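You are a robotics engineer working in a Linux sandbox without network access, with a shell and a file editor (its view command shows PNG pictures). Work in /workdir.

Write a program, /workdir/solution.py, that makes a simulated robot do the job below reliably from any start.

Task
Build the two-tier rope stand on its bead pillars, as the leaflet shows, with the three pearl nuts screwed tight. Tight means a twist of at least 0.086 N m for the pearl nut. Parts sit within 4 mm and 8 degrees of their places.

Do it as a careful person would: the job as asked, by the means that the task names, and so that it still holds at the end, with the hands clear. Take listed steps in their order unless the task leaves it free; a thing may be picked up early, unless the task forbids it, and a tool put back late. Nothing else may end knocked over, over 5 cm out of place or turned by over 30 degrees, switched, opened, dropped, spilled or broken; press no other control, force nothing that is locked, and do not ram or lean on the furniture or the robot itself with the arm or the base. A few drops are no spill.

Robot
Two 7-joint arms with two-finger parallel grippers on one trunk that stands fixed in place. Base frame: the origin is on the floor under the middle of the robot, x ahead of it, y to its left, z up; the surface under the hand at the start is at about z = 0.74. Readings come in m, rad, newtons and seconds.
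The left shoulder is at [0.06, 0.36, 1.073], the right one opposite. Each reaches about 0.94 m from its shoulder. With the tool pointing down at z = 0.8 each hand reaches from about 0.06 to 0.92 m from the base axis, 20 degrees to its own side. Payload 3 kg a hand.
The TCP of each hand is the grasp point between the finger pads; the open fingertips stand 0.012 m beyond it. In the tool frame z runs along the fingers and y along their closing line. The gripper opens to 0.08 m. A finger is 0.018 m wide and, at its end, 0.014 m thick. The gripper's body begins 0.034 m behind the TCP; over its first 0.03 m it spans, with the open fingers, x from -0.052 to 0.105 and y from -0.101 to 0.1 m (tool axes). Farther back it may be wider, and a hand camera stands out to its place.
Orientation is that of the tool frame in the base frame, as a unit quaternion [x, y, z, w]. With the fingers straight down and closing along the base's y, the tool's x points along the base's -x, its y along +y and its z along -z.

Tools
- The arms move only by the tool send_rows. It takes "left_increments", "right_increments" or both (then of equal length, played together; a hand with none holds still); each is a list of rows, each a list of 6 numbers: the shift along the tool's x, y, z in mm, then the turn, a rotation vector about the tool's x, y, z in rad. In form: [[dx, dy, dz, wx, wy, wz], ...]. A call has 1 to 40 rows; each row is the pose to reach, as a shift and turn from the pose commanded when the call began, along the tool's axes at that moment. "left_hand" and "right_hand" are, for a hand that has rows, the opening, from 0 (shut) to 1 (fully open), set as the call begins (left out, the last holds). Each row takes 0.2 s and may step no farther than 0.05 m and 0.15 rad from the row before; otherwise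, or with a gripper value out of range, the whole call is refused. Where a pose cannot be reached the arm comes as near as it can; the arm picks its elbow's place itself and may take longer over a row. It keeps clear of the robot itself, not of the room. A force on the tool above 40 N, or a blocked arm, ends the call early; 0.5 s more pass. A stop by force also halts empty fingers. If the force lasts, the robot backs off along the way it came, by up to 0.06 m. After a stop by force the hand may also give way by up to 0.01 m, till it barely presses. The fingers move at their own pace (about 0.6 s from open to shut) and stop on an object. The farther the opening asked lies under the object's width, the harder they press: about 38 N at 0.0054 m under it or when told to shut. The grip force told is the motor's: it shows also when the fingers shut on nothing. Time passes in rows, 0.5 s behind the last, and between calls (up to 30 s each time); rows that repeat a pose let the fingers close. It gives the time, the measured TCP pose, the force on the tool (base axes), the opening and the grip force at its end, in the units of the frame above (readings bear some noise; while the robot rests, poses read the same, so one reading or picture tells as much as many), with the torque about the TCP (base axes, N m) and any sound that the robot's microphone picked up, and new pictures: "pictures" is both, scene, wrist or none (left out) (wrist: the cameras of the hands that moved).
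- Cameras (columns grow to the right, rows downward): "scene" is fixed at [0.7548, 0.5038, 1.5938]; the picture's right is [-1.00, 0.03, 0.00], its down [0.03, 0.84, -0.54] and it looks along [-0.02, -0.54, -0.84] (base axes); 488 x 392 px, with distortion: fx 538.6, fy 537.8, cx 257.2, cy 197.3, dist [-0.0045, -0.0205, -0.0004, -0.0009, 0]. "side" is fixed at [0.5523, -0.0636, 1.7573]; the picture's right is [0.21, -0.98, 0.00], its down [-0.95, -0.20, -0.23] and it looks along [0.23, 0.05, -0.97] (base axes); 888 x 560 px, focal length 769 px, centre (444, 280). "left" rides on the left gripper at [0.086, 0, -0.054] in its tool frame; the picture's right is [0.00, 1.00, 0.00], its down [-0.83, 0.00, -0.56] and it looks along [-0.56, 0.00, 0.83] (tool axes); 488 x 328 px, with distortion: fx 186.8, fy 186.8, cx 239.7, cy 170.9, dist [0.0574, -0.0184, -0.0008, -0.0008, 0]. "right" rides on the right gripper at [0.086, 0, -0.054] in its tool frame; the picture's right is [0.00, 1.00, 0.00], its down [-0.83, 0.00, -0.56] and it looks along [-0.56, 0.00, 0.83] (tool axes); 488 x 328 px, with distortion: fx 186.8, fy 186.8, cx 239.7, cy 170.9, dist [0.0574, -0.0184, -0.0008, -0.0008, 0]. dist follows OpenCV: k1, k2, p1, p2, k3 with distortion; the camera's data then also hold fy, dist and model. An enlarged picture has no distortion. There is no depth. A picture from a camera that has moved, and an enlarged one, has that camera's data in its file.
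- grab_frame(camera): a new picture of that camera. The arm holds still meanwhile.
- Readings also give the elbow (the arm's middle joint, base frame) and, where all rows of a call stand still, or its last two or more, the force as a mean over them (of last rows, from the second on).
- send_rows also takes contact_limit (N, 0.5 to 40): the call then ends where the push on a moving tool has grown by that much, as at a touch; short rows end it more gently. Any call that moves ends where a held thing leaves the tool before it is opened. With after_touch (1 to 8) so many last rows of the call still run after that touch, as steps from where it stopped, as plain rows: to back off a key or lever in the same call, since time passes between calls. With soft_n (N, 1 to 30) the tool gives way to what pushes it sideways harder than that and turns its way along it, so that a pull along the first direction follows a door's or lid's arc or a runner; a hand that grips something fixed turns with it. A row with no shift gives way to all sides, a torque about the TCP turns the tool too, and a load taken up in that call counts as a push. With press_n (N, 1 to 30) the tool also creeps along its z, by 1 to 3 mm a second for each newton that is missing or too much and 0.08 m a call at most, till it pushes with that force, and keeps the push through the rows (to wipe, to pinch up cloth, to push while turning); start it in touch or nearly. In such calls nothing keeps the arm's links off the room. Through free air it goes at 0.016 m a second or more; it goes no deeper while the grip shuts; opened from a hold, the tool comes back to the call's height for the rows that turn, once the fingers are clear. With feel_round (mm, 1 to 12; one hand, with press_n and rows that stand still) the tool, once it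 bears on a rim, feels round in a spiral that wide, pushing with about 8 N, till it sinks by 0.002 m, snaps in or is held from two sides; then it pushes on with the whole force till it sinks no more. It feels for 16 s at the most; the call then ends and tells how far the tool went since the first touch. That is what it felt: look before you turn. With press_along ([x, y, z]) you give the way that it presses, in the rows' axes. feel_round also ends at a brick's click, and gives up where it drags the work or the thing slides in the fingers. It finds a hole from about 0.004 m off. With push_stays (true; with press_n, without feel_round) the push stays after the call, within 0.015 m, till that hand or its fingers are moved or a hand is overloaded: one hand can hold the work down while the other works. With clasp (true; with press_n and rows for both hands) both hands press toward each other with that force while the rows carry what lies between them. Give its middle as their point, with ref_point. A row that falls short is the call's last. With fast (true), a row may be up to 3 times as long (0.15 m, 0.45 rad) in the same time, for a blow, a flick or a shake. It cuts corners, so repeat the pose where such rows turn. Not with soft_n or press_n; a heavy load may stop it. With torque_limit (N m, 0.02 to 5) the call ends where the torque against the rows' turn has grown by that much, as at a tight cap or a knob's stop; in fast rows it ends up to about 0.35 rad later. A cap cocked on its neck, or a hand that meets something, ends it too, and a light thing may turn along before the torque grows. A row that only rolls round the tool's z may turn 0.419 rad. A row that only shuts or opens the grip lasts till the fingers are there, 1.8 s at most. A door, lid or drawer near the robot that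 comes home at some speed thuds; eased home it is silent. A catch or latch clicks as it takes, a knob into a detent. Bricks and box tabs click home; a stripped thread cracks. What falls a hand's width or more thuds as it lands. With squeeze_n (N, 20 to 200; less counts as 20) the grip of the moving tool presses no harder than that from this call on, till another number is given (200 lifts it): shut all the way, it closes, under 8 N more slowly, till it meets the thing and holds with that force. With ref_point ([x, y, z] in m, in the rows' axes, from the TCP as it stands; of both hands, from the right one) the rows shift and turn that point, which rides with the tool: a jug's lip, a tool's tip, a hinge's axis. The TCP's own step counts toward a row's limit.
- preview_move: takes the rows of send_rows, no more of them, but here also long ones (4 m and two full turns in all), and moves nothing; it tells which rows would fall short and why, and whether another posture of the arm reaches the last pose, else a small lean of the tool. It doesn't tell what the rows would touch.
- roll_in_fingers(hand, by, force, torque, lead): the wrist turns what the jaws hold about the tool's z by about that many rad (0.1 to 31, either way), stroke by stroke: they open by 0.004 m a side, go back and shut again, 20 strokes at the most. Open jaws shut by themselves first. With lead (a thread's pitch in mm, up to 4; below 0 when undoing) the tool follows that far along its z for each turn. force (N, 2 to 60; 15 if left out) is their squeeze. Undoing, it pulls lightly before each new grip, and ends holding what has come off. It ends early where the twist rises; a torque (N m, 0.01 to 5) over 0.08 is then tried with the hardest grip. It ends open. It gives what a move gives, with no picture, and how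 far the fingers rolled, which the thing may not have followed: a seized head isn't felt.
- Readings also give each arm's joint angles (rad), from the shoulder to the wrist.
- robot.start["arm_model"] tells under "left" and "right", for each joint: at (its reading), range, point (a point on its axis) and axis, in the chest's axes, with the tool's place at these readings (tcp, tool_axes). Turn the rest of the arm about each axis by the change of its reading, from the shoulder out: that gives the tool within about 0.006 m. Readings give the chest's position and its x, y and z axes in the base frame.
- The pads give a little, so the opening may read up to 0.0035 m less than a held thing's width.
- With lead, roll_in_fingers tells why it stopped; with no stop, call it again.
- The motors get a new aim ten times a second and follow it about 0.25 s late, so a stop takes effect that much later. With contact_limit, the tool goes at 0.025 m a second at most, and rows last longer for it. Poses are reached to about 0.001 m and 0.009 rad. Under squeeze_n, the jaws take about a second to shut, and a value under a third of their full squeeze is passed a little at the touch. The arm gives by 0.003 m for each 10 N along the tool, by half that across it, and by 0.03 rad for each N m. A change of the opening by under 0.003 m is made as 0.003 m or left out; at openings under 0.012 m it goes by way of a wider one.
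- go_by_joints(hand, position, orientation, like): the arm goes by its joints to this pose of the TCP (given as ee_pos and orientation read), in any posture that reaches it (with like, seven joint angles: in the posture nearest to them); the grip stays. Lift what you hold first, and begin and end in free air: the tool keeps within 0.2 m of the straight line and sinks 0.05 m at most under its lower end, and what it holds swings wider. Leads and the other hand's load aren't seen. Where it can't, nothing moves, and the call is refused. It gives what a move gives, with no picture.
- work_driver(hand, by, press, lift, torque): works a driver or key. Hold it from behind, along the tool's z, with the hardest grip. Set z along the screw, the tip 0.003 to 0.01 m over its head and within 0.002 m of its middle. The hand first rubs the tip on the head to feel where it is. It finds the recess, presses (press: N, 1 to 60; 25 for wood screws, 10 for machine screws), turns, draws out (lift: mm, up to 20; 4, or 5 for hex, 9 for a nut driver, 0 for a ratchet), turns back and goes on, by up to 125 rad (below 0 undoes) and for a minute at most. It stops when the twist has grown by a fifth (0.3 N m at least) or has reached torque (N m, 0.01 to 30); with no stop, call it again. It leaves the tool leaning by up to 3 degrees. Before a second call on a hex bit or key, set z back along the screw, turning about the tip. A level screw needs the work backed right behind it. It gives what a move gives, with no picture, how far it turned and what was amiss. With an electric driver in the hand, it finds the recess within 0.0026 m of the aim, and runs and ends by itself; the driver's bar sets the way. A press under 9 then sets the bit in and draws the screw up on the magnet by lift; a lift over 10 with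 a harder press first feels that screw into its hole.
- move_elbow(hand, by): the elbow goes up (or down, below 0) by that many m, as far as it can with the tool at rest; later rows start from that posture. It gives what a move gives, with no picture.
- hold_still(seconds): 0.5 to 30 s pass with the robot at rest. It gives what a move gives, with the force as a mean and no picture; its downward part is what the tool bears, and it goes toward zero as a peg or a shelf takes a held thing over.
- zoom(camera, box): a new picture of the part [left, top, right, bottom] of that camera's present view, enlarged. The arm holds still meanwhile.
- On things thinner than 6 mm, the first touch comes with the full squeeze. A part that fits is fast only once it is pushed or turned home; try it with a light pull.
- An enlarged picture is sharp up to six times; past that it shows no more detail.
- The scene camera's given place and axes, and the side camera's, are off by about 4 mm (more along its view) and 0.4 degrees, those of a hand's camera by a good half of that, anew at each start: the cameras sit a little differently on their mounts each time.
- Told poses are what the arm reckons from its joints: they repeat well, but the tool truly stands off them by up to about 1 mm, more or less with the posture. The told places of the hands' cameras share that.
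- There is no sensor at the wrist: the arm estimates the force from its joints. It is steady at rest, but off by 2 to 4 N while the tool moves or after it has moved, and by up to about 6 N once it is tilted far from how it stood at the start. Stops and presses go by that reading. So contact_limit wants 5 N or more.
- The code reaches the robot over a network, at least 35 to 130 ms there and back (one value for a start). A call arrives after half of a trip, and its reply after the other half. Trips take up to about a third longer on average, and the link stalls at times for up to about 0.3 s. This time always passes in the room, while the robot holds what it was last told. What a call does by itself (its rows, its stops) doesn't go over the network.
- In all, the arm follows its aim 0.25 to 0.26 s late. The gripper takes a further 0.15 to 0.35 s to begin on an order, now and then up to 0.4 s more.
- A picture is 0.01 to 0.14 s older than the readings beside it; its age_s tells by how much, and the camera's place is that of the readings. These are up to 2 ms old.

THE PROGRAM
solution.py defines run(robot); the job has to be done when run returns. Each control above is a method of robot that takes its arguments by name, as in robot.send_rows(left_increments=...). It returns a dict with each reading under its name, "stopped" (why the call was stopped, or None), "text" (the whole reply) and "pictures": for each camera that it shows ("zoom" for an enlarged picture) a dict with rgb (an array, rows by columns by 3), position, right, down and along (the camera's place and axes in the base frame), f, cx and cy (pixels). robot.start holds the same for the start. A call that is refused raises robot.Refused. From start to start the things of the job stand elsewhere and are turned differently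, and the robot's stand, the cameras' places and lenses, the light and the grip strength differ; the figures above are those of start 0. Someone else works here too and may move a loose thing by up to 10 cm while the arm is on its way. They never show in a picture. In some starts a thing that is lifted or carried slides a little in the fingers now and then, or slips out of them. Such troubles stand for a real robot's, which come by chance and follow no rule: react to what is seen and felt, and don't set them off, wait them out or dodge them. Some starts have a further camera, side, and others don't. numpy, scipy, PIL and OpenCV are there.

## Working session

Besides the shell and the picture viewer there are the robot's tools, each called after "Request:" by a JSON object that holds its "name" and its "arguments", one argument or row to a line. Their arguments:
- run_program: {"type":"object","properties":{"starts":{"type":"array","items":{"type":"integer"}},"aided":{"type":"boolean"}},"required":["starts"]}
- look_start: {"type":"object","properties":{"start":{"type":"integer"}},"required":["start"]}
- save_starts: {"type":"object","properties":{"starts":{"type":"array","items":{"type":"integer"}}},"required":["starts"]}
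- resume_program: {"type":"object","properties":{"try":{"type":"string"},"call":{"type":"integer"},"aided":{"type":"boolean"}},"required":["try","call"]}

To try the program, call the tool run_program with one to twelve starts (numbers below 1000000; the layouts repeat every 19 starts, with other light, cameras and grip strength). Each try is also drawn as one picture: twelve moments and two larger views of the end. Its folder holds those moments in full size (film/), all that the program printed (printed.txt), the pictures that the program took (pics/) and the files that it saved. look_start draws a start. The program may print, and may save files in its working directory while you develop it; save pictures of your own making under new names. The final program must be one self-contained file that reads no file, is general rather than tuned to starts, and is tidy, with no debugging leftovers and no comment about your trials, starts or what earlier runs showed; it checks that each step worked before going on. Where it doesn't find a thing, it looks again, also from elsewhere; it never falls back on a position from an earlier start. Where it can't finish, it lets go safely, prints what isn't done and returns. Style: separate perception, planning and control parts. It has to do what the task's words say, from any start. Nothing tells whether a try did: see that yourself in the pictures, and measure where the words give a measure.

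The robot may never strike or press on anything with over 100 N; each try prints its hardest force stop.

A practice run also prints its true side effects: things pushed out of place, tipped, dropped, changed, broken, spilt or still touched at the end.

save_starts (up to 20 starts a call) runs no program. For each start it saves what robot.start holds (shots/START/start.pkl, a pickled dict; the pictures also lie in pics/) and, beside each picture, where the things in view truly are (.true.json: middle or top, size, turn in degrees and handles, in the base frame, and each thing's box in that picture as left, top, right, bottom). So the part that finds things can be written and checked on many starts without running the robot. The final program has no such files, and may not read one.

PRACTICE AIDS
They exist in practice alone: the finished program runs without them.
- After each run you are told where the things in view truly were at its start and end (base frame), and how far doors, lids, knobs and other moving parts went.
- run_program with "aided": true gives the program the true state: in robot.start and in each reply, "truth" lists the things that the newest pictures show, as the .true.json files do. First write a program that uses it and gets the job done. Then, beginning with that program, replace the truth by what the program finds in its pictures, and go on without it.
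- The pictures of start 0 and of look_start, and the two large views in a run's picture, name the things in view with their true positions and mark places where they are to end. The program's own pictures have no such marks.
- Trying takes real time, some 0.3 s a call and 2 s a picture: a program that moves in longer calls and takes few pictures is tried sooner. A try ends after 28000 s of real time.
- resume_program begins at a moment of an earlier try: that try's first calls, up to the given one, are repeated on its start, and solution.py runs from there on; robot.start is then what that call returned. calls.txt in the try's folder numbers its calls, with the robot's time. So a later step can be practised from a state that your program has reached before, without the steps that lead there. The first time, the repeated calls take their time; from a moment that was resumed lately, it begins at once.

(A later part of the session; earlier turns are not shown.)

Request:
{"name": "run_program", "arguments": {
  "starts": [133,134,135,136,137,138,139,140,141,142],
  "aided": true
}}

```text
start 133: the program ran to its end; ended at 1233 s after 954 calls; force stops 0; side effects: tt bead on the floor; picture: runs/026_start133/film.png
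truly, at the start (base frame, m): large rope tray middle [0.8, -0.05, 0.801], turned -90.0 degrees; small rope tray middle [0.82, -0.265, 0.76], turned -90.0 degrees; pillar bead middle [0.865, 0.11, 0.762], turned -90.0 degrees; pillar bead middle [0.795, 0.18, 0.762], turned -90.0 degrees; pillar bead middle [0.725, 0.25, 0.762], turned -90.0 degrees; pillar pearl middle [0.795, 0.11, 0.762], turned -90.0 degrees; pillar pearl middle [0.725, 0.18, 0.762], turned -90.0 degrees; pillar pearl middle [0.865, 0.25, 0.762], turned -90.0 degrees; pillar bead middle [0.725, 0.11, 0.762], turned -90.0 degrees; pillar bead middle [0.865, 0.18, 0.762], turned -90.0 degrees; pillar bead middle [0.795, 0.25, 0.762], turned -90.0 degrees; pearl nut middle [0.685, -0.2, 0.767], turned -90.0 degrees; pearl nut middle [0.685, -0.275, 0.767], turned -90.0 degrees; pearl nut middle [0.685, -0.35, 0.767], turned -90.0 degrees; brown work board middle [0.755, -0.05, 0.744], turned -90.0 degrees
truly, at the end (base frame, m): large rope tray middle [0.697, -0.023, 0.801], turned -90.0 degrees; small rope tray middle [0.82, -0.265, 0.76], turned -90.0 degrees; pillar bead middle [0.865, 0.11, 0.762], turned -90.0 degrees; pillar bead middle [0.741, -0.023, 0.772], turned -90.0 degrees; pillar bead middle [0.676, -0.061, 0.772], turned -90.0 degrees; pillar pearl middle [0.004, 0.245, 0.015], turned -9.0 degrees; pillar pearl middle [0.675, -0.06, 0.798], turned -92.0 degrees; pillar pearl middle [0.674, 0.016, 0.798], turned -119.0 degrees; pillar bead middle [0.675, 0.015, 0.772], turned -90.0 degrees; pillar bead middle [0.865, 0.18, 0.762], turned -90.0 degrees; pillar bead middle [0.762, 0.064, 0.762], turned -91.0 degrees; pearl nut middle [0.685, -0.2, 0.767], turned -90.0 degrees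; pearl nut middle [0.685, -0.275, 0.767], turned -90.0 degrees; pearl nut middle [0.685, -0.35, 0.767], turned -90.0 degrees; brown work board middle [0.755, -0.05, 0.744], turned -90.0 degrees
Setback: the blue bead slipped out of the fingers.
Setback: the pearl bead slipped out of the fingers.
Setback: no pearl bead is to be seen.
Setback: no pearl bead is to be seen.
Setback: no pearl bead is to be seen.
Setback: no pearl bead is to be seen.
Setback: no pearl bead is to be seen.
Setback: no pearl bead is to be seen.
Setback: no pearl bead is to be seen.
Setback: no pearl bead is to be seen.
Setback: no pearl bead is to be seen.
Setback: no pearl bead is to be seen.
Setback: no pearl bead is to be seen.
Setback: no pearl bead is to be seen.
Setback: no pearl bead is to be seen.
Setback: no pearl bead is to be seen.
Not done: 4 bead(s) not threaded, 1 small tray not put on, 3 nut(s) not screwed tight.

start 134: the program ran to its end; ended at 685 s after 577 calls; force stops 0; side effects: none; picture: runs/026_start134/film.png
truly, at the start (base frame, m): large rope tray middle [0.8, -0.05, 0.801], turned -90.0 degrees; small rope tray middle [0.82, -0.265, 0.76], turned -90.0 degrees; pillar bead middle [0.865, 0.11, 0.762], turned -90.0 degrees; pillar bead middle [0.795, 0.18, 0.762], turned -90.0 degrees; pillar bead middle [0.725, 0.25, 0.762], turned -90.0 degrees; pillar pearl middle [0.795, 0.11, 0.762], turned -90.0 degrees; pillar pearl middle [0.725, 0.18, 0.762], turned -90.0 degrees; pillar pearl middle [0.865, 0.25, 0.762], turned -90.0 degrees; pillar bead middle [0.725, 0.11, 0.762], turned -90.0 degrees; pillar bead middle [0.865, 0.18, 0.762], turned -90.0 degrees; pillar bead middle [0.795, 0.25, 0.762], turned -90.0 degrees; pearl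 nut middle [0.685, -0.2, 0.767], turned -90.0 degrees; pearl nut middle [0.685, -0.275, 0.767], turned -90.0 degrees; pearl nut middle [0.685, -0.35, 0.767], turned -90.0 degrees; brown work board middle [0.755, -0.05, 0.744], turned -90.0 degrees
truly, at the end (base frame, m): large rope tray middle [0.8, -0.051, 0.801], turned -91.0 degrees; small rope tray middle [0.801, -0.051, 0.848], turned -91.0 degrees; pillar bead middle [0.844, -0.052, 0.824], turned -91.0 degrees; pillar bead middle [0.777, -0.089, 0.824], turned -92.0 degrees; pillar bead middle [0.778, -0.089, 0.772], turned -90.0 degrees; pillar pearl middle [0.779, -0.013, 0.798], turned -95.0 degrees; pillar pearl middle [0.778, -0.09, 0.798], turned -96.0 degrees; pillar pearl middle [0.845, -0.052, 0.798], turned -120.0 degrees; pillar bead middle [0.779, -0.013, 0.772], turned -91.0 degrees; pillar bead middle [0.779, -0.013, 0.824], turned -92.0 degrees; pillar bead middle [0.845, -0.052, 0.772], turned -91.0 degrees; pearl nut middle [0.844, -0.052, 0.867], turned -132.0 degrees; pearl nut middle [0.779, -0.013, 0.867], turned -90.0 degrees; pearl nut middle [0.778, -0.089, 0.867], turned 147.0 degrees; brown work board middle [0.755, -0.05, 0.744], turned -90.0 degrees
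Setback: the pearl bead slipped out of the fingers.
Setback: the pearl bead slipped out of the fingers.
Setback: the blue bead slipped out of the fingers.
Setback: the small tray slipped out of the fingers.
Setback: the nut slipped out of the fingers.
Setback: the nut slipped out of the fingers.
Setback: no clear way for the left hand.
The stand is built; its nuts took 0.00, 0.00, 0.00 N m.

start 135: the program ran to its end; ended at 597 s after 486 calls; force stops 0; side effects: none; picture: runs/026_start135/film.png
truly, at the start (base frame, m): large rope tray middle [0.804, -0.062, 0.801], turned -90.0 degrees; small rope tray middle [0.824, -0.277, 0.76], turned -90.0 degrees; pillar bead middle [0.868, 0.098, 0.762], turned -90.0 degrees; pillar bead middle [0.798, 0.168, 0.762], turned -90.0 degrees; pillar bead middle [0.727, 0.237, 0.762], turned -90.0 degrees; pillar pearl middle [0.798, 0.098, 0.762], turned -90.0 degrees; pillar pearl middle [0.728, 0.167, 0.762], turned -90.0 degrees; pillar pearl middle [0.867, 0.238, 0.762], turned -90.0 degrees; pillar bead middle [0.728, 0.097, 0.762], turned -90.0 degrees; pillar bead middle [0.868, 0.168, 0.762], turned -90.0 degrees; pillar bead middle [0.797, 0.238, 0.762], turned -90.0 degrees; pearl nut middle [0.689, -0.213, 0.767], turned -90.0 degrees; pearl nut middle [0.689, -0.288, 0.767], turned -90.0 degrees; pearl nut middle [0.69, -0.363, 0.767], turned -90.0 degrees; brown work board middle [0.759, -0.063, 0.744], turned -90.0 degrees
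truly, at the end (base frame, m): large rope tray middle [0.802, -0.062, 0.801], turned -90.0 degrees; small rope tray middle [0.804, -0.062, 0.848], turned -90.0 degrees; pillar bead middle [0.847, -0.063, 0.824], turned -91.0 degrees; pillar bead middle [0.78, -0.1, 0.824], turned -101.0 degrees; pillar bead middle [0.78, -0.101, 0.772], turned -92.0 degrees; pillar pearl middle [0.781, -0.025, 0.798], turned -89.0 degrees; pillar pearl middle [0.779, -0.1, 0.798], turned -91.0 degrees; pillar pearl middle [0.847, -0.063, 0.798], turned -118.0 degrees; pillar bead middle [0.846, -0.063, 0.772], turned -91.0 degrees; pillar bead middle [0.781, -0.024, 0.824], turned -91.0 degrees; pillar bead middle [0.78, -0.024, 0.772], turned -91.0 degrees; pearl nut middle [0.846, -0.062, 0.867], turned -109.0 degrees; pearl nut middle [0.78, -0.1, 0.867], turned 101.0 degrees; pearl nut middle [0.781, -0.024, 0.867], turned -120.0 degrees; brown work board middle [0.759, -0.063, 0.744], turned -90.0 degrees
Setback: the pearl bead slipped out of the fingers.
Setback: the pearl bead slipped out of the fingers.
Setback: the small tray slipped out of the fingers.
Setback: the nut slipped out of the fingers.
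The stand is built; its nuts took 0.00, 0.00, 0.00 N m.

start 136: the program ran to its end; ended at 735 s after 571 calls; force stops 0; side effects: none; picture: runs/026_start136/film.png
truly, at the start (base frame, m): large rope tray middle [0.8, -0.05, 0.801], turned -90.0 degrees; small rope tray middle [0.82, -0.265, 0.76], turned -90.0 degrees; pillar bead middle [0.865, 0.11, 0.762], turned -90.0 degrees; pillar bead middle [0.795, 0.18, 0.762], turned -90.0 degrees; pillar bead middle [0.725, 0.25, 0.762], turned -90.0 degrees; pillar pearl middle [0.795, 0.11, 0.762], turned -90.0 degrees; pillar pearl middle [0.725, 0.18, 0.762], turned -90.0 degrees; pillar pearl middle [0.865, 0.25, 0.762], turned -90.0 degrees; pillar bead middle [0.725, 0.11, 0.762], turned -90.0 degrees; pillar bead middle [0.865, 0.18, 0.762], turned -90.0 degrees; pillar bead middle [0.795, 0.25, 0.762], turned -90.0 degrees; pearl nut middle [0.685, -0.2, 0.767], turned -90.0 degrees; pearl nut middle [0.685, -0.275, 0.767], turned -90.0 degrees; pearl nut middle [0.685, -0.35, 0.767], turned -90.0 degrees; brown work board middle [0.755, -0.05, 0.744], turned -90.0 degrees
truly, at the end (base frame, m): large rope tray middle [0.797, -0.05, 0.801], turned -90.0 degrees; small rope tray middle [0.798, -0.051, 0.848], turned -90.0 degrees; pillar bead middle [0.841, -0.05, 0.824], turned -92.0 degrees; pillar bead middle [0.774, -0.088, 0.824], turned -76.0 degrees; pillar bead middle [0.774, -0.088, 0.772], turned -90.0 degrees; pillar pearl middle [0.775, -0.013, 0.798], turned -96.0 degrees; pillar pearl middle [0.775, -0.088, 0.798], turned -91.0 degrees; pillar pearl middle [0.841, -0.05, 0.798], turned -92.0 degrees; pillar bead middle [0.775, -0.012, 0.772], turned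 -91.0 degrees; pillar bead middle [0.776, -0.013, 0.824], turned -90.0 degrees; pillar bead middle [0.842, -0.051, 0.772], turned -90.0 degrees; pearl nut middle [0.841, -0.05, 0.867], turned -119.0 degrees; pearl nut middle [0.775, -0.012, 0.867], turned -70.0 degrees; pearl nut middle [0.775, -0.088, 0.867], turned 109.0 degrees; brown work board middle [0.755, -0.05, 0.744], turned -90.0 degrees
Setback: the small tray slipped out of the fingers.
Setback: the nut slipped out of the fingers.
Setback: the nut slipped out of the fingers.
Setback: the nut is not where it was.
Setback: the nut does not go on.
Setback: the nut is not where it was.
Setback: the nut does not go on.
The stand is built; its nuts took 0.00, 0.00, 0.00 N m.

start 137: the program ran to its end; ended at 365 s after 317 calls; force stops 0; side effects: none; picture: runs/026_start137/film.png
truly, at the start (base frame, m): large rope tray middle [0.8, -0.05, 0.801], turned -90.0 degrees; small rope tray middle [0.82, -0.265, 0.76], turned -90.0 degrees; pillar bead middle [0.865, 0.11, 0.762], turned -90.0 degrees; pillar bead middle [0.795, 0.18, 0.762], turned -90.0 degrees; pillar bead middle [0.725, 0.25, 0.762], turned -90.0 degrees; pillar pearl middle [0.795, 0.11, 0.762], turned -90.0 degrees; pillar pearl middle [0.725, 0.18, 0.762], turned -90.0 degrees; pillar pearl middle [0.865, 0.25, 0.762], turned -90.0 degrees; pillar bead middle [0.725, 0.11, 0.762], turned -90.0 degrees; pillar bead middle [0.865, 0.18, 0.762], turned -90.0 degrees; pillar bead middle [0.795, 0.25, 0.762], turned -90.0 degrees; pearl nut middle [0.685, -0.2, 0.767], turned -90.0 degrees; pearl nut middle [0.685, -0.275, 0.767], turned -90.0 degrees; pearl nut middle [0.685, -0.35, 0.767], turned -90.0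 degrees; brown work board middle [0.755, -0.05, 0.744], turned -90.0 degrees
truly, at the end (base frame, m): large rope tray middle [0.695, -0.027, 0.801], turned -90.0 degrees; small rope tray middle [0.82, -0.265, 0.76], turned -90.0 degrees; pillar bead middle [0.672, 0.011, 0.824], turned -90.0 degrees; pillar bead middle [0.739, -0.027, 0.772], turned -90.0 degrees; pillar bead middle [0.673, -0.064, 0.772], turned -89.0 degrees; pillar pearl middle [0.673, 0.011, 0.798], turned -94.0 degrees; pillar pearl middle [0.673, -0.065, 0.798], turned -93.0 degrees; pillar pearl middle [0.74, -0.027, 0.798], turned -95.0 degrees; pillar bead middle [0.673, 0.011, 0.772], turned -90.0 degrees; pillar bead middle [0.673, -0.065, 0.824], turned -90.0 degrees; pillar bead middle [0.722, 0.18, 0.762], turned 87.0 degrees; pearl nut middle [0.685, -0.2, 0.767], turned -90.0 degrees; pearl nut middle [0.685, -0.275, 0.767], turned -90.0 degrees; pearl nut middle [0.685, -0.35, 0.767], turned -90.0 degrees; brown work board middle [0.755, -0.05, 0.744], turned -90.0 degrees; leaflet middle [1.05, -0.022, 0.873], turned -85.0 degrees
Setback: the blue bead slipped out of the fingers.
Setback: the pearl bead slipped out of the fingers.
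Setback: the blue bead slipped out of the fingers.
Setback: the right hand did not get there: it fell short.
Setback: the right hand did not get there: it fell short.
Setback: the right hand did not get there: it fell short.
Setback: the right hand did not get there: it fell short.
Setback: the right hand did not get there: it fell short.
Setback: the right hand did not get there: it fell short.
Setback: the right hand did not get there: it fell short.
Setback: the right hand did not get there: it fell short.
Setback: the right hand did not get there: it fell short.
Setback: the right hand did not get there: it fell short.
Setback: the right hand did not get there: it fell short.
Setback: the right hand did not get there: it fell short.
Setback: the right hand did not get there: it fell short.
Setback: the right hand did not get there: it fell short.
Not done: 1 bead(s) not threaded, 1 small tray not put on, 3 nut(s) not screwed tight.

start 138: the program ran to its end; ended at 730 s after 554 calls; force stops 0; side effects: none; picture: runs/026_start138/film.png
truly, at the start (base frame, m): large rope tray middle [0.787, -0.062, 0.801], turned -90.0 degrees; small rope tray middle [0.807, -0.277, 0.76], turned -90.0 degrees; pillar bead middle [0.852, 0.098, 0.762], turned -90.0 degrees; pillar bead middle [0.782, 0.168, 0.762], turned -90.0 degrees; pillar bead middle [0.712, 0.238, 0.762], turned -90.0 degrees; pillar pearl middle [0.782, 0.098, 0.762], turned -90.0 degrees; pillar pearl middle [0.712, 0.168, 0.762], turned -90.0 degrees; pillar pearl middle [0.852, 0.238, 0.762], turned -90.0 degrees; pillar bead middle [0.712, 0.098, 0.762], turned -90.0 degrees; pillar bead middle [0.852, 0.168, 0.762], turned -90.0 degrees; pillar bead middle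 [0.782, 0.238, 0.762], turned -90.0 degrees; pearl nut middle [0.672, -0.212, 0.767], turned -90.0 degrees; pearl nut middle [0.672, -0.287, 0.767], turned -90.0 degrees; pearl nut middle [0.672, -0.362, 0.767], turned -90.0 degrees; brown work board middle [0.742, -0.062, 0.744], turned -90.0 degrees
truly, at the end (base frame, m): large rope tray middle [0.788, -0.062, 0.801], turned -90.0 degrees; small rope tray middle [0.788, -0.061, 0.848], turned -90.0 degrees; pillar bead middle [0.766, -0.1, 0.824], turned -91.0 degrees; pillar bead middle [0.766, -0.023, 0.772], turned -86.0 degrees; pillar bead middle [0.832, -0.062, 0.824], turned 9.0 degrees; pillar pearl middle [0.766, -0.024, 0.798], turned -96.0 degrees; pillar pearl middle [0.765, -0.1, 0.798], turned -81.0 degrees; pillar pearl middle [0.832, -0.062, 0.798], turned -104.0 degrees; pillar bead middle [0.766, -0.099, 0.772], turned -90.0 degrees; pillar bead middle [0.833, -0.063, 0.772], turned -90.0 degrees; pillar bead middle [0.766, -0.023, 0.824], turned -107.0 degrees; pearl nut middle [0.832, -0.062, 0.867], turned -108.0 degrees; pearl nut middle [0.766, -0.1, 0.867], turned -119.0 degrees; pearl nut middle [0.766, -0.024, 0.867], turned -111.0 degrees; brown work board middle [0.742, -0.062, 0.744], turned -90.0 degrees
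Setback: the blue bead slipped out of the fingers.
Setback: the blue bead is not where it was.
Setback: the blue bead slipped out of the fingers.
Setback: the blue bead slipped out of the fingers.
Setback: the small tray slipped out of the fingers.
Setback: the nut slipped out of the fingers.
The stand is built; its nuts took 0.00, 0.00, 0.00 N m.

start 139: the program ran to its end; ended at 501 s after 360 calls; force stops 0; side effects: none; picture: runs/026_start139/film.png
truly, at the start (base frame, m): large rope tray middle [0.789, -0.059, 0.801], turned -89.0 degrees; small rope tray middle [0.812, -0.273, 0.76], turned -89.0 degrees; pillar bead middle [0.851, 0.102, 0.762], turned -89.0 degrees; pillar bead middle [0.78, 0.171, 0.762], turned -89.0 degrees; pillar bead middle [0.709, 0.24, 0.762], turned -89.0 degrees; pillar pearl middle [0.781, 0.101, 0.762], turned -89.0 degrees; pillar pearl middle [0.71, 0.17, 0.762], turned -89.0 degrees; pillar pearl middle [0.849, 0.242, 0.762], turned -89.0 degrees; pillar bead middle [0.711, 0.1, 0.762], turned -89.0 degrees; pillar bead middle [0.85, 0.172, 0.762], turned -89.0 degrees; pillar bead middle [0.779, 0.241, 0.762], turned -89.0 degrees; pearl nut middle [0.676, -0.21, 0.767], turned -89.0 degrees; pearl nut middle [0.677, -0.285, 0.767], turned -89.0 degrees; pearl nut middle [0.678, -0.36, 0.767], turned -89.0 degrees; brown work board middle [0.744, -0.059, 0.744], turned -89.0 degrees
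truly, at the end (base frame, m): large rope tray middle [0.691, -0.035, 0.801], turned -89.0 degrees; small rope tray middle [0.812, -0.273, 0.76], turned -89.0 degrees; pillar bead middle [0.669, 0.003, 0.824], turned -90.0 degrees; pillar bead middle [0.736, -0.034, 0.772], turned -87.0 degrees; pillar bead middle [0.731, -0.167, 0.764], turned -95.0 degrees; pillar pearl middle [0.67, -0.074, 0.798], turned -126.0 degrees; pillar pearl middle [0.668, 0.003, 0.798], turned -156.0 degrees; pillar pearl middle [0.735, -0.034, 0.798], turned -47.0 degrees; pillar bead middle [0.668, 0.002, 0.772], turned -90.0 degrees; pillar bead middle [0.67, -0.073, 0.824], turned -87.0 degrees; pillar bead middle [0.67, -0.074, 0.772], turned -129.0 degrees; pearl nut middle [0.676, -0.21, 0.767], turned -89.0 degrees; pearl nut middle [0.677, -0.285, 0.767], turned -89.0 degrees; pearl nut middle [0.678, -0.36, 0.767], turned -89.0 degrees; brown work board middle [0.744, -0.059, 0.744], turned -89.0 degrees
Setback: the blue bead slipped out of the fingers.
Setback: there is no room to take the blue bead this way.
Setback: the pearl bead is not where it was.
Setback: the pearl bead slipped out of the fingers.
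Setback: the pearl bead slipped out of the fingers.
Setback: the blue bead cannot be taken hold of.
Setback: the blue bead cannot be taken hold of.
Setback: the blue bead cannot be taken hold of.
Setback: the blue bead cannot be taken hold of.
Setback: the blue bead cannot be taken hold of.
Setback: the blue bead cannot be taken hold of.
Setback: the blue bead cannot be taken hold of.
Setback: the blue bead cannot be taken hold of.
Setback: the blue bead cannot be taken hold of.
Setback: the blue bead cannot be taken hold of.
Setback: the blue bead cannot be taken hold of.
Setback: the blue bead cannot be taken hold of.
Setback: the blue bead cannot be taken hold of.
Setback: the blue bead cannot be taken hold of.
Not done: 1 bead(s) not threaded, 1 small tray not put on, 3 nut(s) not screwed tight.

start 140: the program ran to its end; ended at 558 s after 482 calls; force stops 0; side effects: none; picture: runs/026_start140/film.png
truly, at the start (base frame, m): large rope tray middle [0.8, -0.05, 0.801], turned -90.0 degrees; small rope tray middle [0.82, -0.265, 0.76], turned -90.0 degrees; pillar bead middle [0.865, 0.11, 0.762], turned -90.0 degrees; pillar bead middle [0.795, 0.18, 0.762], turned -90.0 degrees; pillar bead middle [0.725, 0.25, 0.762], turned -90.0 degrees; pillar pearl middle [0.795, 0.11, 0.762], turned -90.0 degrees; pillar pearl middle [0.725, 0.18, 0.762], turned -90.0 degrees; pillar pearl middle [0.865, 0.25, 0.762], turned -90.0 degrees; pillar bead middle [0.725, 0.11, 0.762], turned -90.0 degrees; pillar bead middle [0.865, 0.18, 0.762], turned -90.0 degrees; pillar bead middle [0.795, 0.25, 0.762], turned -90.0 degrees; pearl nut middle [0.685, -0.2, 0.767], turned -90.0 degrees; pearl nut middle [0.685, -0.275, 0.767], turned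 -90.0 degrees; pearl nut middle [0.685, -0.35, 0.767], turned -90.0 degrees; brown work board middle [0.755, -0.05, 0.744], turned -90.0 degrees
truly, at the end (base frame, m): large rope tray middle [0.801, -0.049, 0.801], turned -90.0 degrees; small rope tray middle [0.803, -0.05, 0.848], turned -90.0 degrees; pillar bead middle [0.846, -0.05, 0.824], turned -92.0 degrees; pillar bead middle [0.779, -0.011, 0.772], turned -89.0 degrees; pillar bead middle [0.779, -0.011, 0.824], turned -17.0 degrees; pillar pearl middle [0.779, -0.011, 0.798], turned -84.0 degrees; pillar pearl middle [0.78, -0.088, 0.798], turned -89.0 degrees; pillar pearl middle [0.846, -0.05, 0.798], turned -77.0 degrees; pillar bead middle [0.845, -0.049, 0.772], turned -89.0 degrees; pillar bead middle [0.779, -0.087, 0.824], turned -89.0 degrees; pillar bead middle [0.779, -0.087, 0.772], turned -130.0 degrees; pearl nut middle [0.779, -0.087, 0.867], turned -118.0 degrees; pearl nut middle [0.845, -0.05, 0.867], turned -118.0 degrees; pearl nut middle [0.78, -0.011, 0.867], turned -80.0 degrees; brown work board middle [0.755, -0.05, 0.744], turned -90.0 degrees
Setback: the blue bead slipped out of the fingers.
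Setback: there is no room to take the blue bead this way.
Setback: the blue bead slipped out of the fingers.
Setback: the small tray slipped out of the fingers.
Setback: the nut slipped out of the fingers.
Setback: the nut is not where it was.
Setback: the nut slipped out of the fingers.
The stand is built; its nuts took 0.00, 0.00, 0.00 N m.

start 141: the program ran to its end; ended at 501 s after 434 calls; force stops 0; side effects: none; picture: runs/026_start141/film.png
truly, at the start (base frame, m): large rope tray middle [0.8, -0.05, 0.801], turned -90.0 degrees; small rope tray middle [0.82, -0.265, 0.76], turned -90.0 degrees; pillar bead middle [0.865, 0.11, 0.762], turned -90.0 degrees; pillar bead middle [0.795, 0.18, 0.762], turned -90.0 degrees; pillar bead middle [0.725, 0.25, 0.762], turned -90.0 degrees; pillar pearl middle [0.795, 0.11, 0.762], turned -90.0 degrees; pillar pearl middle [0.725, 0.18, 0.762], turned -90.0 degrees; pillar pearl middle [0.865, 0.25, 0.762], turned -90.0 degrees; pillar bead middle [0.725, 0.11, 0.762], turned -90.0 degrees; pillar bead middle [0.865, 0.18, 0.762], turned -90.0 degrees; pillar bead middle [0.795, 0.25, 0.762], turned -90.0 degrees; pearl nut middle [0.685, -0.2, 0.767], turned -90.0 degrees; pearl nut middle [0.685, -0.275, 0.767], turned -90.0 degrees; pearl nut middle [0.685, -0.35, 0.767], turned -90.0 degrees; brown work board middle [0.755, -0.05, 0.744], turned -90.0 degrees
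truly, at the end (base frame, m): large rope tray middle [0.798, -0.05, 0.801], turned -91.0 degrees; small rope tray middle [0.799, -0.05, 0.848], turned -91.0 degrees; pillar bead middle [0.842, -0.052, 0.824], turned -81.0 degrees; pillar bead middle [0.842, -0.051, 0.772], turned -90.0 degrees; pillar bead middle [0.775, -0.089, 0.772], turned -91.0 degrees; pillar pearl middle [0.777, -0.013, 0.798], turned -75.0 degrees; pillar pearl middle [0.775, -0.089, 0.798], turned -102.0 degrees; pillar pearl middle [0.842, -0.052, 0.798], turned -96.0 degrees; pillar bead middle [0.775, -0.088, 0.824], turned -91.0 degrees; pillar bead middle [0.777, -0.013, 0.824], turned -91.0 degrees; pillar bead middle [0.776, -0.012, 0.772], turned -91.0 degrees; pearl nut middle [0.842, -0.051, 0.867], turned -121.0 degrees; pearl nut middle [0.776, -0.012, 0.867], turned -90.0 degrees; pearl nut middle [0.775, -0.088, 0.867], turned -121.0 degrees; brown work board middle [0.755, -0.05, 0.744], turned -90.0 degrees
Setback: the blue bead slipped out of the fingers.
Setback: the pearl bead slipped out of the fingers.
Setback: the pearl bead is not where it was.
Setback: the small tray slipped out of the fingers.
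Setback: the nut slipped out of the fingers.
The stand is built; its nuts took 0.00, 0.00, 0.00 N m.

start 142: the program ran to its end; ended at 1464 s after 1166 calls; force stops 0; side effects: tt bead on the floor; picture: runs/026_start142/film.png
truly, at the start (base frame, m): large rope tray middle [0.795, -0.053, 0.801], turned -89.0 degrees; small rope tray middle [0.819, -0.267, 0.76], turned -89.0 degrees; pillar bead middle [0.857, 0.108, 0.762], turned -89.0 degrees; pillar bead middle [0.786, 0.177, 0.762], turned -89.0 degrees; pillar bead middle [0.715, 0.246, 0.762], turned -89.0 degrees; pillar pearl middle [0.787, 0.107, 0.762], turned -89.0 degrees; pillar pearl middle [0.716, 0.176, 0.762], turned -89.0 degrees; pillar pearl middle [0.855, 0.248, 0.762], turned -89.0 degrees; pillar bead middle [0.717, 0.106, 0.762], turned -89.0 degrees; pillar bead middle [0.856, 0.178, 0.762], turned -89.0 degrees; pillar bead middle [0.785, 0.247, 0.762], turned -89.0 degrees; pearl nut middle [0.683, -0.205, 0.767], turned -89.0 degrees; pearl nut middle [0.684, -0.28, 0.767], turned -89.0 degrees; pearl nut middle [0.686, -0.355, 0.767], turned -89.0 degrees
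truly, at the end (base frame, m): large rope tray middle [0.694, -0.03, 0.801], turned -89.0 degrees; small rope tray middle [0.819, -0.267, 0.76], turned -89.0 degrees; pillar bead middle [0.673, -0.068, 0.824], turned -89.0 degrees; pillar bead middle [0.194, 0.015, 0.061], turned -89.0 degrees; pillar bead middle [0.425, 0.044, 0.015], turned -59.0 degrees; pillar pearl middle [0.672, 0.008, 0.798], turned -90.0 degrees; pillar pearl middle [0.672, -0.068, 0.798], turned -92.0 degrees; pillar pearl middle [0.738, -0.03, 0.798], turned -88.0 degrees; pillar bead middle [0.672, 0.008, 0.772], turned -89.0 degrees; pillar bead middle [0.738, -0.03, 0.772], turned -48.0 degrees; pillar bead middle [0.673, -0.069, 0.772], turned -49.0 degrees; pearl nut middle [0.683, -0.205, 0.767], turned -89.0 degrees; pearl nut middle [0.684, -0.28, 0.767], turned -89.0 degrees; pearl nut middle [0.685, -0.355, 0.767], turned -89.0 degrees; brown work board middle [0.75, -0.054, 0.744], turned -89.0 degrees
Setback: the blue bead slipped out of the fingers.
Setback: the blue bead slipped out of the fingers.
Setback: no blue bead is to be seen.
Setback: no blue bead is to be seen.
Setback: no blue bead is to be seen.
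Setback: no blue bead is to be seen.
Setback: no blue bead is to be seen.
Setback: no blue bead is to be seen.
Setback: no blue bead is to be seen.
Setback: no blue bead is to be seen.
Setback: no blue bead is to be seen.
Setback: no blue bead is to be seen.
Setback: no blue bead is to be seen.
Setback: no blue bead is to be seen.
Setback: no blue bead is to be seen.
Setback: no blue bead is to be seen.
Not done: 2 bead(s) not threaded, 1 small tray not put on, 3 nut(s) not screwed tight.
```

```bash
cd /workdir; for s in 133 134 135 136 137 138 139 140 141 142; do echo == $s; grep -E "DROP|UNWOUND|UNWIND refused|CRASH" runs/026_start$s/log.txt | cut -c1-220 | head -14; done
```

```text
== 133
[27] UNWOUND [-0.02 -0.13  0.08  2.48  0.01  0.8   0.05] [-0.0001  0.0001 -0.0001 -0.     -0.0024  0.0004] None 12.6
[79] UNWOUND [-0.06 -0.13  0.13  2.47  0.02  0.8   0.04] [-0.0001 -0.0003 -0.0001  0.0036 -0.0048  0.0012] None 42.4
[134] DROP 1 blue [0, 0, 1] [([64.0, 87.0, 13.0], 0)]
[261] DROP 4 pearl [1, 1, 2] [([-694.0, 268.0, -734.0], 109)]
[293] UNWOUND [-0.01 -0.13  0.07  2.48  0.02  0.8   0.06] [ 0.0003 -0.0001 -0.0002 -0.0028 -0.002   0.0016] None 211.5
[311] UNWOUND [ 0.09 -0.13 -0.02  2.48 -0.    0.79  0.06] [-0.      0.0005  0.      0.0008  0.0028 -0.0012] None 229.5
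[337] UNWOUND [-0.05 -0.13  0.11  2.48  0.02  0.79  0.05] [ 0.0001  0.     -0.0004  0.0016 -0.0008  0.    ] None 253.1
[401] UNWOUND [-0.08 -0.13  0.15  2.48  0.03  0.8   0.04] [-0.0002  0.0003  0.      0.0004 -0.0016  0.0016] None 310.6
[470] UNWOUND [ 0.01 -0.13  0.06  2.48  0.02  0.79  0.05] [-0.0001 -0.0003 -0.0006 -0.0024 -0.002  -0.0068] None 382.6
[487] UNWOUND [ 0.06 -0.13  0.    2.48  0.    0.79  0.06] [-0.0004  0.0002 -0.      0.0056  0.0012  0.0036] None 400.3
[512] UNWOUND [-0.04 -0.13  0.11  2.48  0.02  0.79  0.05] [-0.     -0.0001 -0.0003  0.0012  0.0012 -0.    ] None 423.9
[542] UNWOUND [-0.04 -0.13  0.11  2.48  0.02  0.79  0.06] [ 0.0001 -0.001  -0.0003 -0.0008  0.0016 -0.0036] None 453.9
[556] UNWOUND [ 0.08 -0.13 -0.01  2.48 -0.    0.79  0.07] [-0.0002 -0.0001  0.0002 -0.0008  0.0048  0.0004] None 471.6
[575] UNWOUND [-0.05 -0.13  0.11  2.47  0.02  0.8   0.05] [ 0.      0.0006 -0.0004  0.0016 -0.0032  0.    ] None 494.4
== 134
[29] UNWOUND [ 0.04 -0.13  0.02  2.48  0.    0.79  0.06] [-0.0002  0.0005 -0.0003 -0.0016 -0.0004  0.0004] None 12.2
[82] UNWOUND [-0.08 -0.13  0.15  2.48  0.03  0.8   0.04] [-0.0002  0.0001  0.0001  0.0004 -0.0016  0.0032] None 41.0
[287] DROP 5 pearl [1, 2, 2] [([126.0, 182.0, 13.0], 0)]
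[371] DROP 7 blue [2, 2, 3] [([94.0, 139.0, 13.0], 0)]
[469] DROP 9 small [3, 3, 3] [([125.0, -239.0, 11.0], 0)]
[550] DROP 10 nut [3, 3, 3] [([-22.0, -2.0, 106.0], 87)]
[665] DROP 11 nut [3, 3, 3] [([35.0, -156.0, 13.0], 87)]
[687] UNWOUND [ 0.03 -0.13  0.03  2.48  0.01  0.8   0.06] [ 0.0001  0.0004  0.0006 -0.0048 -0.      0.0016] None 438.8
[923] UNWOUND [ 0.   -0.13  0.06  2.48  0.01  0.79  0.05] [-0.0001 -0.0002 -0.0005 -0.0036  0.0012 -0.0028] None 559.3
[1189] UNWOUND [ 0.   -0.13  0.06  2.48  0.01  0.79  0.05] [-0.0001 -0.0002 -0.0002 -0.0032  0.0016 -0.0032] None 681.2
[1193] UNWOUND [-0.09 -0.13  0.15  2.48  0.03  0.79  0.04] [-0.0003 -0.0002  0.      0.0056  0.0012 -0.0004] None 685.3
== 135
[81] UNWOUND [-0.09 -0.13  0.16  2.47  0.02  0.8   0.05] [-0.0001  0.0002  0.0001  0.002  -0.0016 -0.0036] None 44.7
[232] DROP 4 pearl [1, 1, 2] [([55.0, 93.0, 13.0], 0)]
[293] DROP 5 pearl [1, 2, 2] [([129.0, 173.0, 13.0], 0)]
[448] DROP 9 small [3, 3, 3] [([54.0, -95.0, 42.0], 24)]
[638] DROP 11 nut [3, 3, 3] [([23.0, -44.0, 106.0], 87)]
== 136
[83] UNWOUND [ 0.   -0.13  0.06  2.48  0.01  0.79  0.06] [ 0.0003  0.     -0.0007  0.002  -0.      0.    ] None 42.2
[379] UNWOUND [ 0.02 -0.13  0.04  2.48  0.01  0.79  0.06] [ 0.0001 -0.0001 -0.0001  0.      0.0028 -0.0032] None 256.9
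[404] DROP 9 small [3, 3, 3] [([54.0, -96.0, 42.0], 24)]
[511] DROP 10 nut [3, 3, 3] [([-23.0, 7.0, 111.0], 0)]
[673] DROP 12 nut [3, 3, 3] [([-17.0, -3.0, 106.0], 87)]
[765] UNWOUND [-0.02 -0.13  0.09  2.48  0.02  0.8   0.04] [-0.      0.     -0.0002  0.0056  0.      0.0012] None 452.4
[864] UNWOUND [ 0.04 -0.13  0.02  2.48 -0.    0.8   0.06] [-0.0002  0.0005 -0.0004  0.004  -0.0004 -0.0052] None 517.0
[1021] UNWOUND [ 0.1  -0.13 -0.03  2.48 -0.01  0.8   0.07] [-0.0003 -0.0004  0.0003  0.     -0.0004  0.0016] None 588.2
[1038] UNWOUND [-0.02 -0.13  0.08  2.47  0.01  0.8   0.06] [ 0.0001 -0.0002  0.     -0.0024 -0.0016 -0.0016] None 607.8
[1359] UNWOUND [ 0.03 -0.13  0.04  2.48  0.    0.8   0.07] [-0.0003 -0.0003  0.0005 -0.0024 -0.0004  0.0052] None 733.5
[1360] UNWOUND [-0.02 -0.13  0.08  2.48  0.01  0.8   0.06] [-0.0002  0.0002  0.0002 -0.0012 -0.0016 -0.0016] None 735.1
== 137
[85] UNWOUND [ 0.01 -0.13  0.06  2.48  0.01  0.8   0.06] [ 0.0002  0.0004 -0.0002  0.0004 -0.0016 -0.0036] None 44.4
[150] DROP 1 blue [0, 0, 1] [([166.0, -54.0, 15.0], 90)]
[287] DROP 4 pearl [1, 1, 2] [([63.0, 105.0, 13.0], 0)]
[430] DROP 7 blue [2, 2, 3] [([80.0, 89.0, 13.0], 0)]
[473] UNWOUND [ 0.04 -0.13  0.03  2.47  0.    0.8   0.06] [ 0.0007  0.0007  0.0001 -0.0028 -0.0036  0.002 ] None 318.7
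== 138
[75] UNWOUND [ 0.15 -0.13 -0.08  2.48 -0.02  0.79  0.07] [ 0.0005  0.0001 -0.0005  0.0056  0.0016 -0.002 ] None 42.5
[102] DROP 0 blue [0, 0, 0] [([22.0, -58.0, 26.0], 129)]
[238] UNWOUND [ 0.28 -0.13 -0.22  2.47 -0.03  0.8   0.09] [-0.0003  0.0005  0.0005 -0.0008 -0.0032  0.0052] None 158.4
[652] DROP 7 blue [2, 2, 3] [([12.0, 146.0, 13.0], 0)]
[692] UNWOUND [-0.05 -0.13  0.12  2.48  0.02  0.79  0.04] [ 0.0001  0.0005  0.0003  0.     -0.     -0.0032] None 476.3
[729] UNWOUND [ 0.25 -0.13 -0.18  2.48 -0.03  0.79  0.08] [-0.0002  0.0001 -0.0005  0.0032  0.      0.0016] None 513.1
[792] DROP 9 small [3, 3, 3] [([117.0, -239.0, 11.0], 0)]
[939] DROP 11 nut [3, 3, 3] [([35.0, -37.0, 111.0], 0)]
== 139
[85] UNWOUND [ 0.16 -0.13 -0.09  2.48 -0.01  0.79  0.07] [-0.0001  0.0002 -0.0004  0.002   0.0032  0.0012] None 45.5
[109] DROP 0 blue [0, 0, 0] [([-3.0, 65.0, 26.0], 103)]
[239] UNWOUND [ 0.24 -0.13 -0.17  2.48 -0.03  0.79  0.09] [ 0.0002 -0.0004  0.      0.0024  0.0016 -0.    ] None 152.3
[395] DROP 3 pearl [1, 1, 1] [([49.0, 45.0, 26.0], 109)]
[549] DROP 4 pearl [1, 1, 2] [([115.0, 173.0, 14.0], 0)]
[757] UNWOUND [ 0.02 -0.13  0.05  2.48  0.    0.8   0.06] [-0.0002  0.0005 -0.     -0.0024 -0.002   0.0032] None 500.1
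== 140
[26] UNWOUND [ 0.19 -0.13 -0.12  2.48 -0.02  0.79  0.08] [-0.0005  0.0005  0.0002  0.0032 -0.     -0.002 ] None 14.3
[74] UNWOUND [ 0.2  -0.13 -0.14  2.48 -0.03  0.79  0.08] [ 0.0006  0.0001  0.0002  0.004   0.0032 -0.002 ] None 44.2
[414] DROP 7 blue [2, 2, 3] [([108.0, 100.0, 12.0], 0)]
[551] DROP 9 small [3, 3, 3] [([125.0, -241.0, 10.0], 0)]
[622] DROP 10 nut [3, 3, 3] [([-24.0, 14.0, 110.0], 0)]
[810] DROP 12 nut [3, 3, 3] [([-16.0, -121.0, 17.0], 0)]
[988] UNWOUND [ 0.12 -0.13 -0.05  2.48 -0.02  0.79  0.08] [-0.0003  0.     -0.      0.004   0.0032 -0.0052] None 557.8
== 141
[78] UNWOUND [ 0.18 -0.13 -0.12  2.48 -0.02  0.79  0.08] [-0.     -0.0006  0.0003  0.002   0.0028 -0.0004] None 43.4
[157] DROP 2 blue [0, 1, 1] [([28.0, 133.0, 13.0], 0)]
[217] DROP 3 pearl [1, 1, 1] [([23.0, 171.0, 13.0], 0)]
[424] UNWOUND [ 0.04 -0.13  0.03  2.48  0.    0.79  0.06] [-0.0003 -0.0002  0.0005 -0.      0.0032  0.002 ] None 313.0
[442] DROP 9 small [3, 3, 3] [([107.0, -210.0, 11.0], 0)]
[522] DROP 10 nut [3, 3, 3] [([-17.0, -107.0, 18.0], 0)]
[823] UNWOUND [ 0.22 -0.13 -0.15  2.47 -0.02  0.8   0.08] [-0.0002  0.0004  0.0004  0.0028 -0.0036  0.0012] None 500.9
== 142
[82] UNWOUND [ 0.04 -0.13  0.03  2.47  0.01  0.8   0.06] [ 0.      0.0002  0.0004  0.0008 -0.0032  0.0012] None 47.1
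[103] DROP 0 blue [0, 0, 0] [([-270.0, 74.0, -734.0], 90)]
[145] UNWOUND [ 0.04 -0.13  0.02  2.48  0.01  0.79  0.06] [-0.0001  0.0004 -0.0001  0.004   0.0044  0.0016] None 102.0
[165] UNWOUND [-0.05 -0.13  0.11  2.48  0.02  0.79  0.04] [-0.0003  0.0002  0.0002 -0.0024  0.0012 -0.0012] None 121.2
[194] UNWOUND [-0.15 -0.13  0.21  2.48  0.04  0.8   0.04] [-0.0001  0.0001 -0.0002  0.     -0.0024  0.0016] None 147.0
[282] DROP 2 blue [0, 1, 1] [([-501.0, 46.0, -688.0], 128), ([-270.0, 75.0, -734.0], 90)]
[298] UNWOUND [-0.03 -0.13  0.1   2.48  0.01  0.79  0.06] [ 0.0003 -0.0002 -0.0002  0.     -0.0008  0.0036] None 237.8
[321] UNWOUND [ 0.13 -0.13 -0.06  2.48 -0.01  0.8   0.07] [-0.0002  0.0008 -0.      0.0028 -0.0012  0.0016] None 259.3
[608] UNWOUND [ 0.07 -0.13 -0.    2.48  0.    0.79  0.07] [-0.0001  0.0001 -0.0005 -0.0028 -0.0004  0.0016] None 474.3
[627] UNWOUND [-0.08 -0.13  0.14  2.47  0.03  0.8   0.04] [ 0.      0.0004 -0.0007 -0.002  -0.0056 -0.0016] None 493.2
[653] UNWOUND [-0.16 -0.13  0.22  2.48  0.04  0.79  0.04] [-0.0001 -0.0002 -0.0002  0.0016  0.0008  0.0016] None 517.1
[692] UNWOUND [-0.15 -0.13  0.22  2.48  0.04  0.79  0.04] [-0.0001  0.0001 -0.0006 -0.0008  0.0016  0.0004] None 550.7
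[713] UNWOUND [ 0.18 -0.13 -0.12  2.47 -0.02  0.8   0.09] [ 0.0005 -0.0001  0.     -0.0008 -0.002  -0.0036] None 570.5
[745] UNWOUND [ 0.11 -0.13 -0.04  2.48 -0.    0.79  0.07] [-0.0004  0.0004 -0.0001  0.0016  0.0044  0.0036] None 594.9
```

```bash
cd /workdir; grep -n "fell short" runs/026_start137/log.txt | head -3; n=$(grep -n "fell short" runs/026_start137/log.txt | head -1 | cut -d: -f1); sed -n "$((n-22)),$((n+10))p" runs/026_start137/log.txt | cut -c1-420
```

```text
287:[516] PRINT Setback: the right hand did not get there: it fell short.
293:[517] PRINT Setback: the right hand did not get there: it fell short.
299:[518] PRINT Setback: the right hand did not get there: it fell short.
[473] UNWOUND [ 0.04 -0.13  0.03  2.47  0.    0.8   0.06] [ 0.0007  0.0007  0.0001 -0.0028 -0.0036  0.002 ] None 318.7
[476]    284 322.4 r [0.8409, -0.0941, 0.8166] w 0.0436 0.1 f [0.9, -0.8, -1.9] tz 0.03 q [0.1, 1.1, 0.3, 1.2, -0.1, 0.5, -0.3] {'right_hand': 0.55} 
[477]     ~ 287 fit_part blue [ 0.8614 -0.0809  0.7644] tilt 90 share 0.78 ERR [0.4 0.1 0.4] tilt 90/90
[479]    288 325.3 r [0.8475, -0.0906, 0.8024] w 0.0436 0.1 f [0.3, 1.5, -1.2] tz -0.06 q [0.2, 1.1, 0.2, 1.1, -0.1, 0.5, -0.3] {} 
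[480]    289 327.3 r [0.8596, -0.0825, 0.7703] w 0.0436 0.0 f [0.9, -0.2, -1.3] tz -0.01 q [0.2, 1.3, 0.2, 0.9, -0.1, 0.5, -0.3] {'contact_limit': 6.0} 
[482]    290 328.6 r [0.8598, -0.0826, 0.7706] w 0.0297 23.9 f [0.6, 0.2, -1.1] tz -0.01 q [0.2, 1.3, 0.2, 0.9, -0.1, 0.5, -0.3] {'squeeze_n': 25.0, 'right_hand': 0.0} 
[483]    291 329.6 r [0.8597, -0.0826, 0.7952] w 0.0297 23.5 f [1.6, -0.3, -1.3] tz -0.02 q [0.2, 1.2, 0.2, 1.0, -0.1, 0.5, -0.3] {} 
[483] > 291 set_down right
[497]    292 338.4 r [0.6545, 0.0105, 0.8989] w 0.0297 23.8 f [1.3, 0.1, -1.9] tz -0.07 q [0.1, 0.7, 0.6, 1.7, -0.7, 0.8, -2.1] {} 
[501]    293 341.4 r [0.7202, 0.1803, 0.8002] w 0.0297 24.1 f [-0.1, 1.3, -1.5] tz -0.28 q [0.7, 1.2, 0.0, 1.0, -1.5, 0.6, -1.3] {} 
[505]    294 343.3 r [0.7179, 0.1801, 0.7673] w 0.0297 24.1 f [1.5, -0.4, -2.4] tz -0.11 q [0.7, 1.3, 0.0, 0.9, -1.5, 0.6, -1.3] {'contact_limit': 6.0} 
[507]    295 344.4 r [0.7181, 0.1796, 0.7669] w 0.0438 0.0 f [1.5, -0.4, -2.2] tz -0.12 q [0.7, 1.3, 0.0, 0.9, -1.5, 0.6, -1.3] {'right_hand': 0.55} 
[507]    296 345.4 r [0.6949, 0.1794, 0.7837] w 0.0438 0.0 f [0.3, 0.7, -2.0] tz -0.08 q [0.8, 1.2, 0.0, 1.1, -1.5, 0.6, -1.2] {} 
[507] > 296 get_clear
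[508]    297 346.5 r [0.694, 0.1787, 0.7837] w 0.0557 0.0 f [0.6, 0.8, -1.9] tz -0.05 q [0.8, 1.2, 0.0, 1.1, -1.5, 0.6, -1.2] {'right_hand': 0.698} 
[511]    298 349.5 r [0.6944, 0.1794, 0.934] w 0.0557 0.1 f [-0.2, 2.0, -3.0] tz -0.32 q [0.7, 0.9, 0.1, 1.3, -1.4, 0.7, -1.4] {} 
[511] > 298 survey
[514]     ~ 301 fit_part blue [ 0.7398 -0.027   0.8252] tilt 0 share 0.0 ERR [ 0.8  0.  53.2] tilt 0/0
[515]     ~ 302 recognise [0.7199 0.1812 0.7645] blue [0.7214 0.1802 0.7611] tilt 0 ERR [-0.6  0.2 -0.9] tilt 0/0
[515] > 302 put_on 0
[515] > 302 pick_up left blue [0.7214 0.1802 0.7611] tilt 0 [  0.7214   0.1802   0.7661 -20.      -0.       0.    ]
[516]    303 352.3 r [0.6877, 0.1607, 0.9364] w 0.0557 0.0 f [0.9, 0.5, -0.9] tz -0.22 q [0.7, 0.8, 0.1, 1.4, -1.3, 0.8, -1.3] {} right hand out of reach, approached as far as the arm can: row 2 (row 2: the arm would meet the other arm; short by 0.017 m and 0.105 rad)
[516] PRINT Setback: the right hand did not get there: it fell short.
[516] > 303 get_clear
[516] > 303 survey
[516] > 303 put_on 0
[517] > 303 pick_up left blue [0.7214 0.1802 0.7611] tilt 0 [  0.7214   0.1802   0.7661 -20.      -0.       0.    ]
[517]    304 353.2 r [0.6878, 0.1606, 0.9363] w 0.0557 0.0 f [1.0, 0.3, -0.7] tz -0.19 q [0.7, 0.8, 0.1, 1.4, -1.3, 0.8, -1.3] {} right hand out of reach, approached as far as the arm can: row 1 (row 1: the arm would meet the other arm; short by 0.019 m and 0.105 rad)
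[517] PRINT Setback: the right hand did not get there: it fell short.
[517] > 304 get_clear
[517] > 304 survey
[517] > 304 put_on 0
[518] > 304 pick_up left blue [0.7214 0.1802 0.7611] tilt 0 [  0.7214   0.1802   0.7661 -20.      -0.       0.    ]
```

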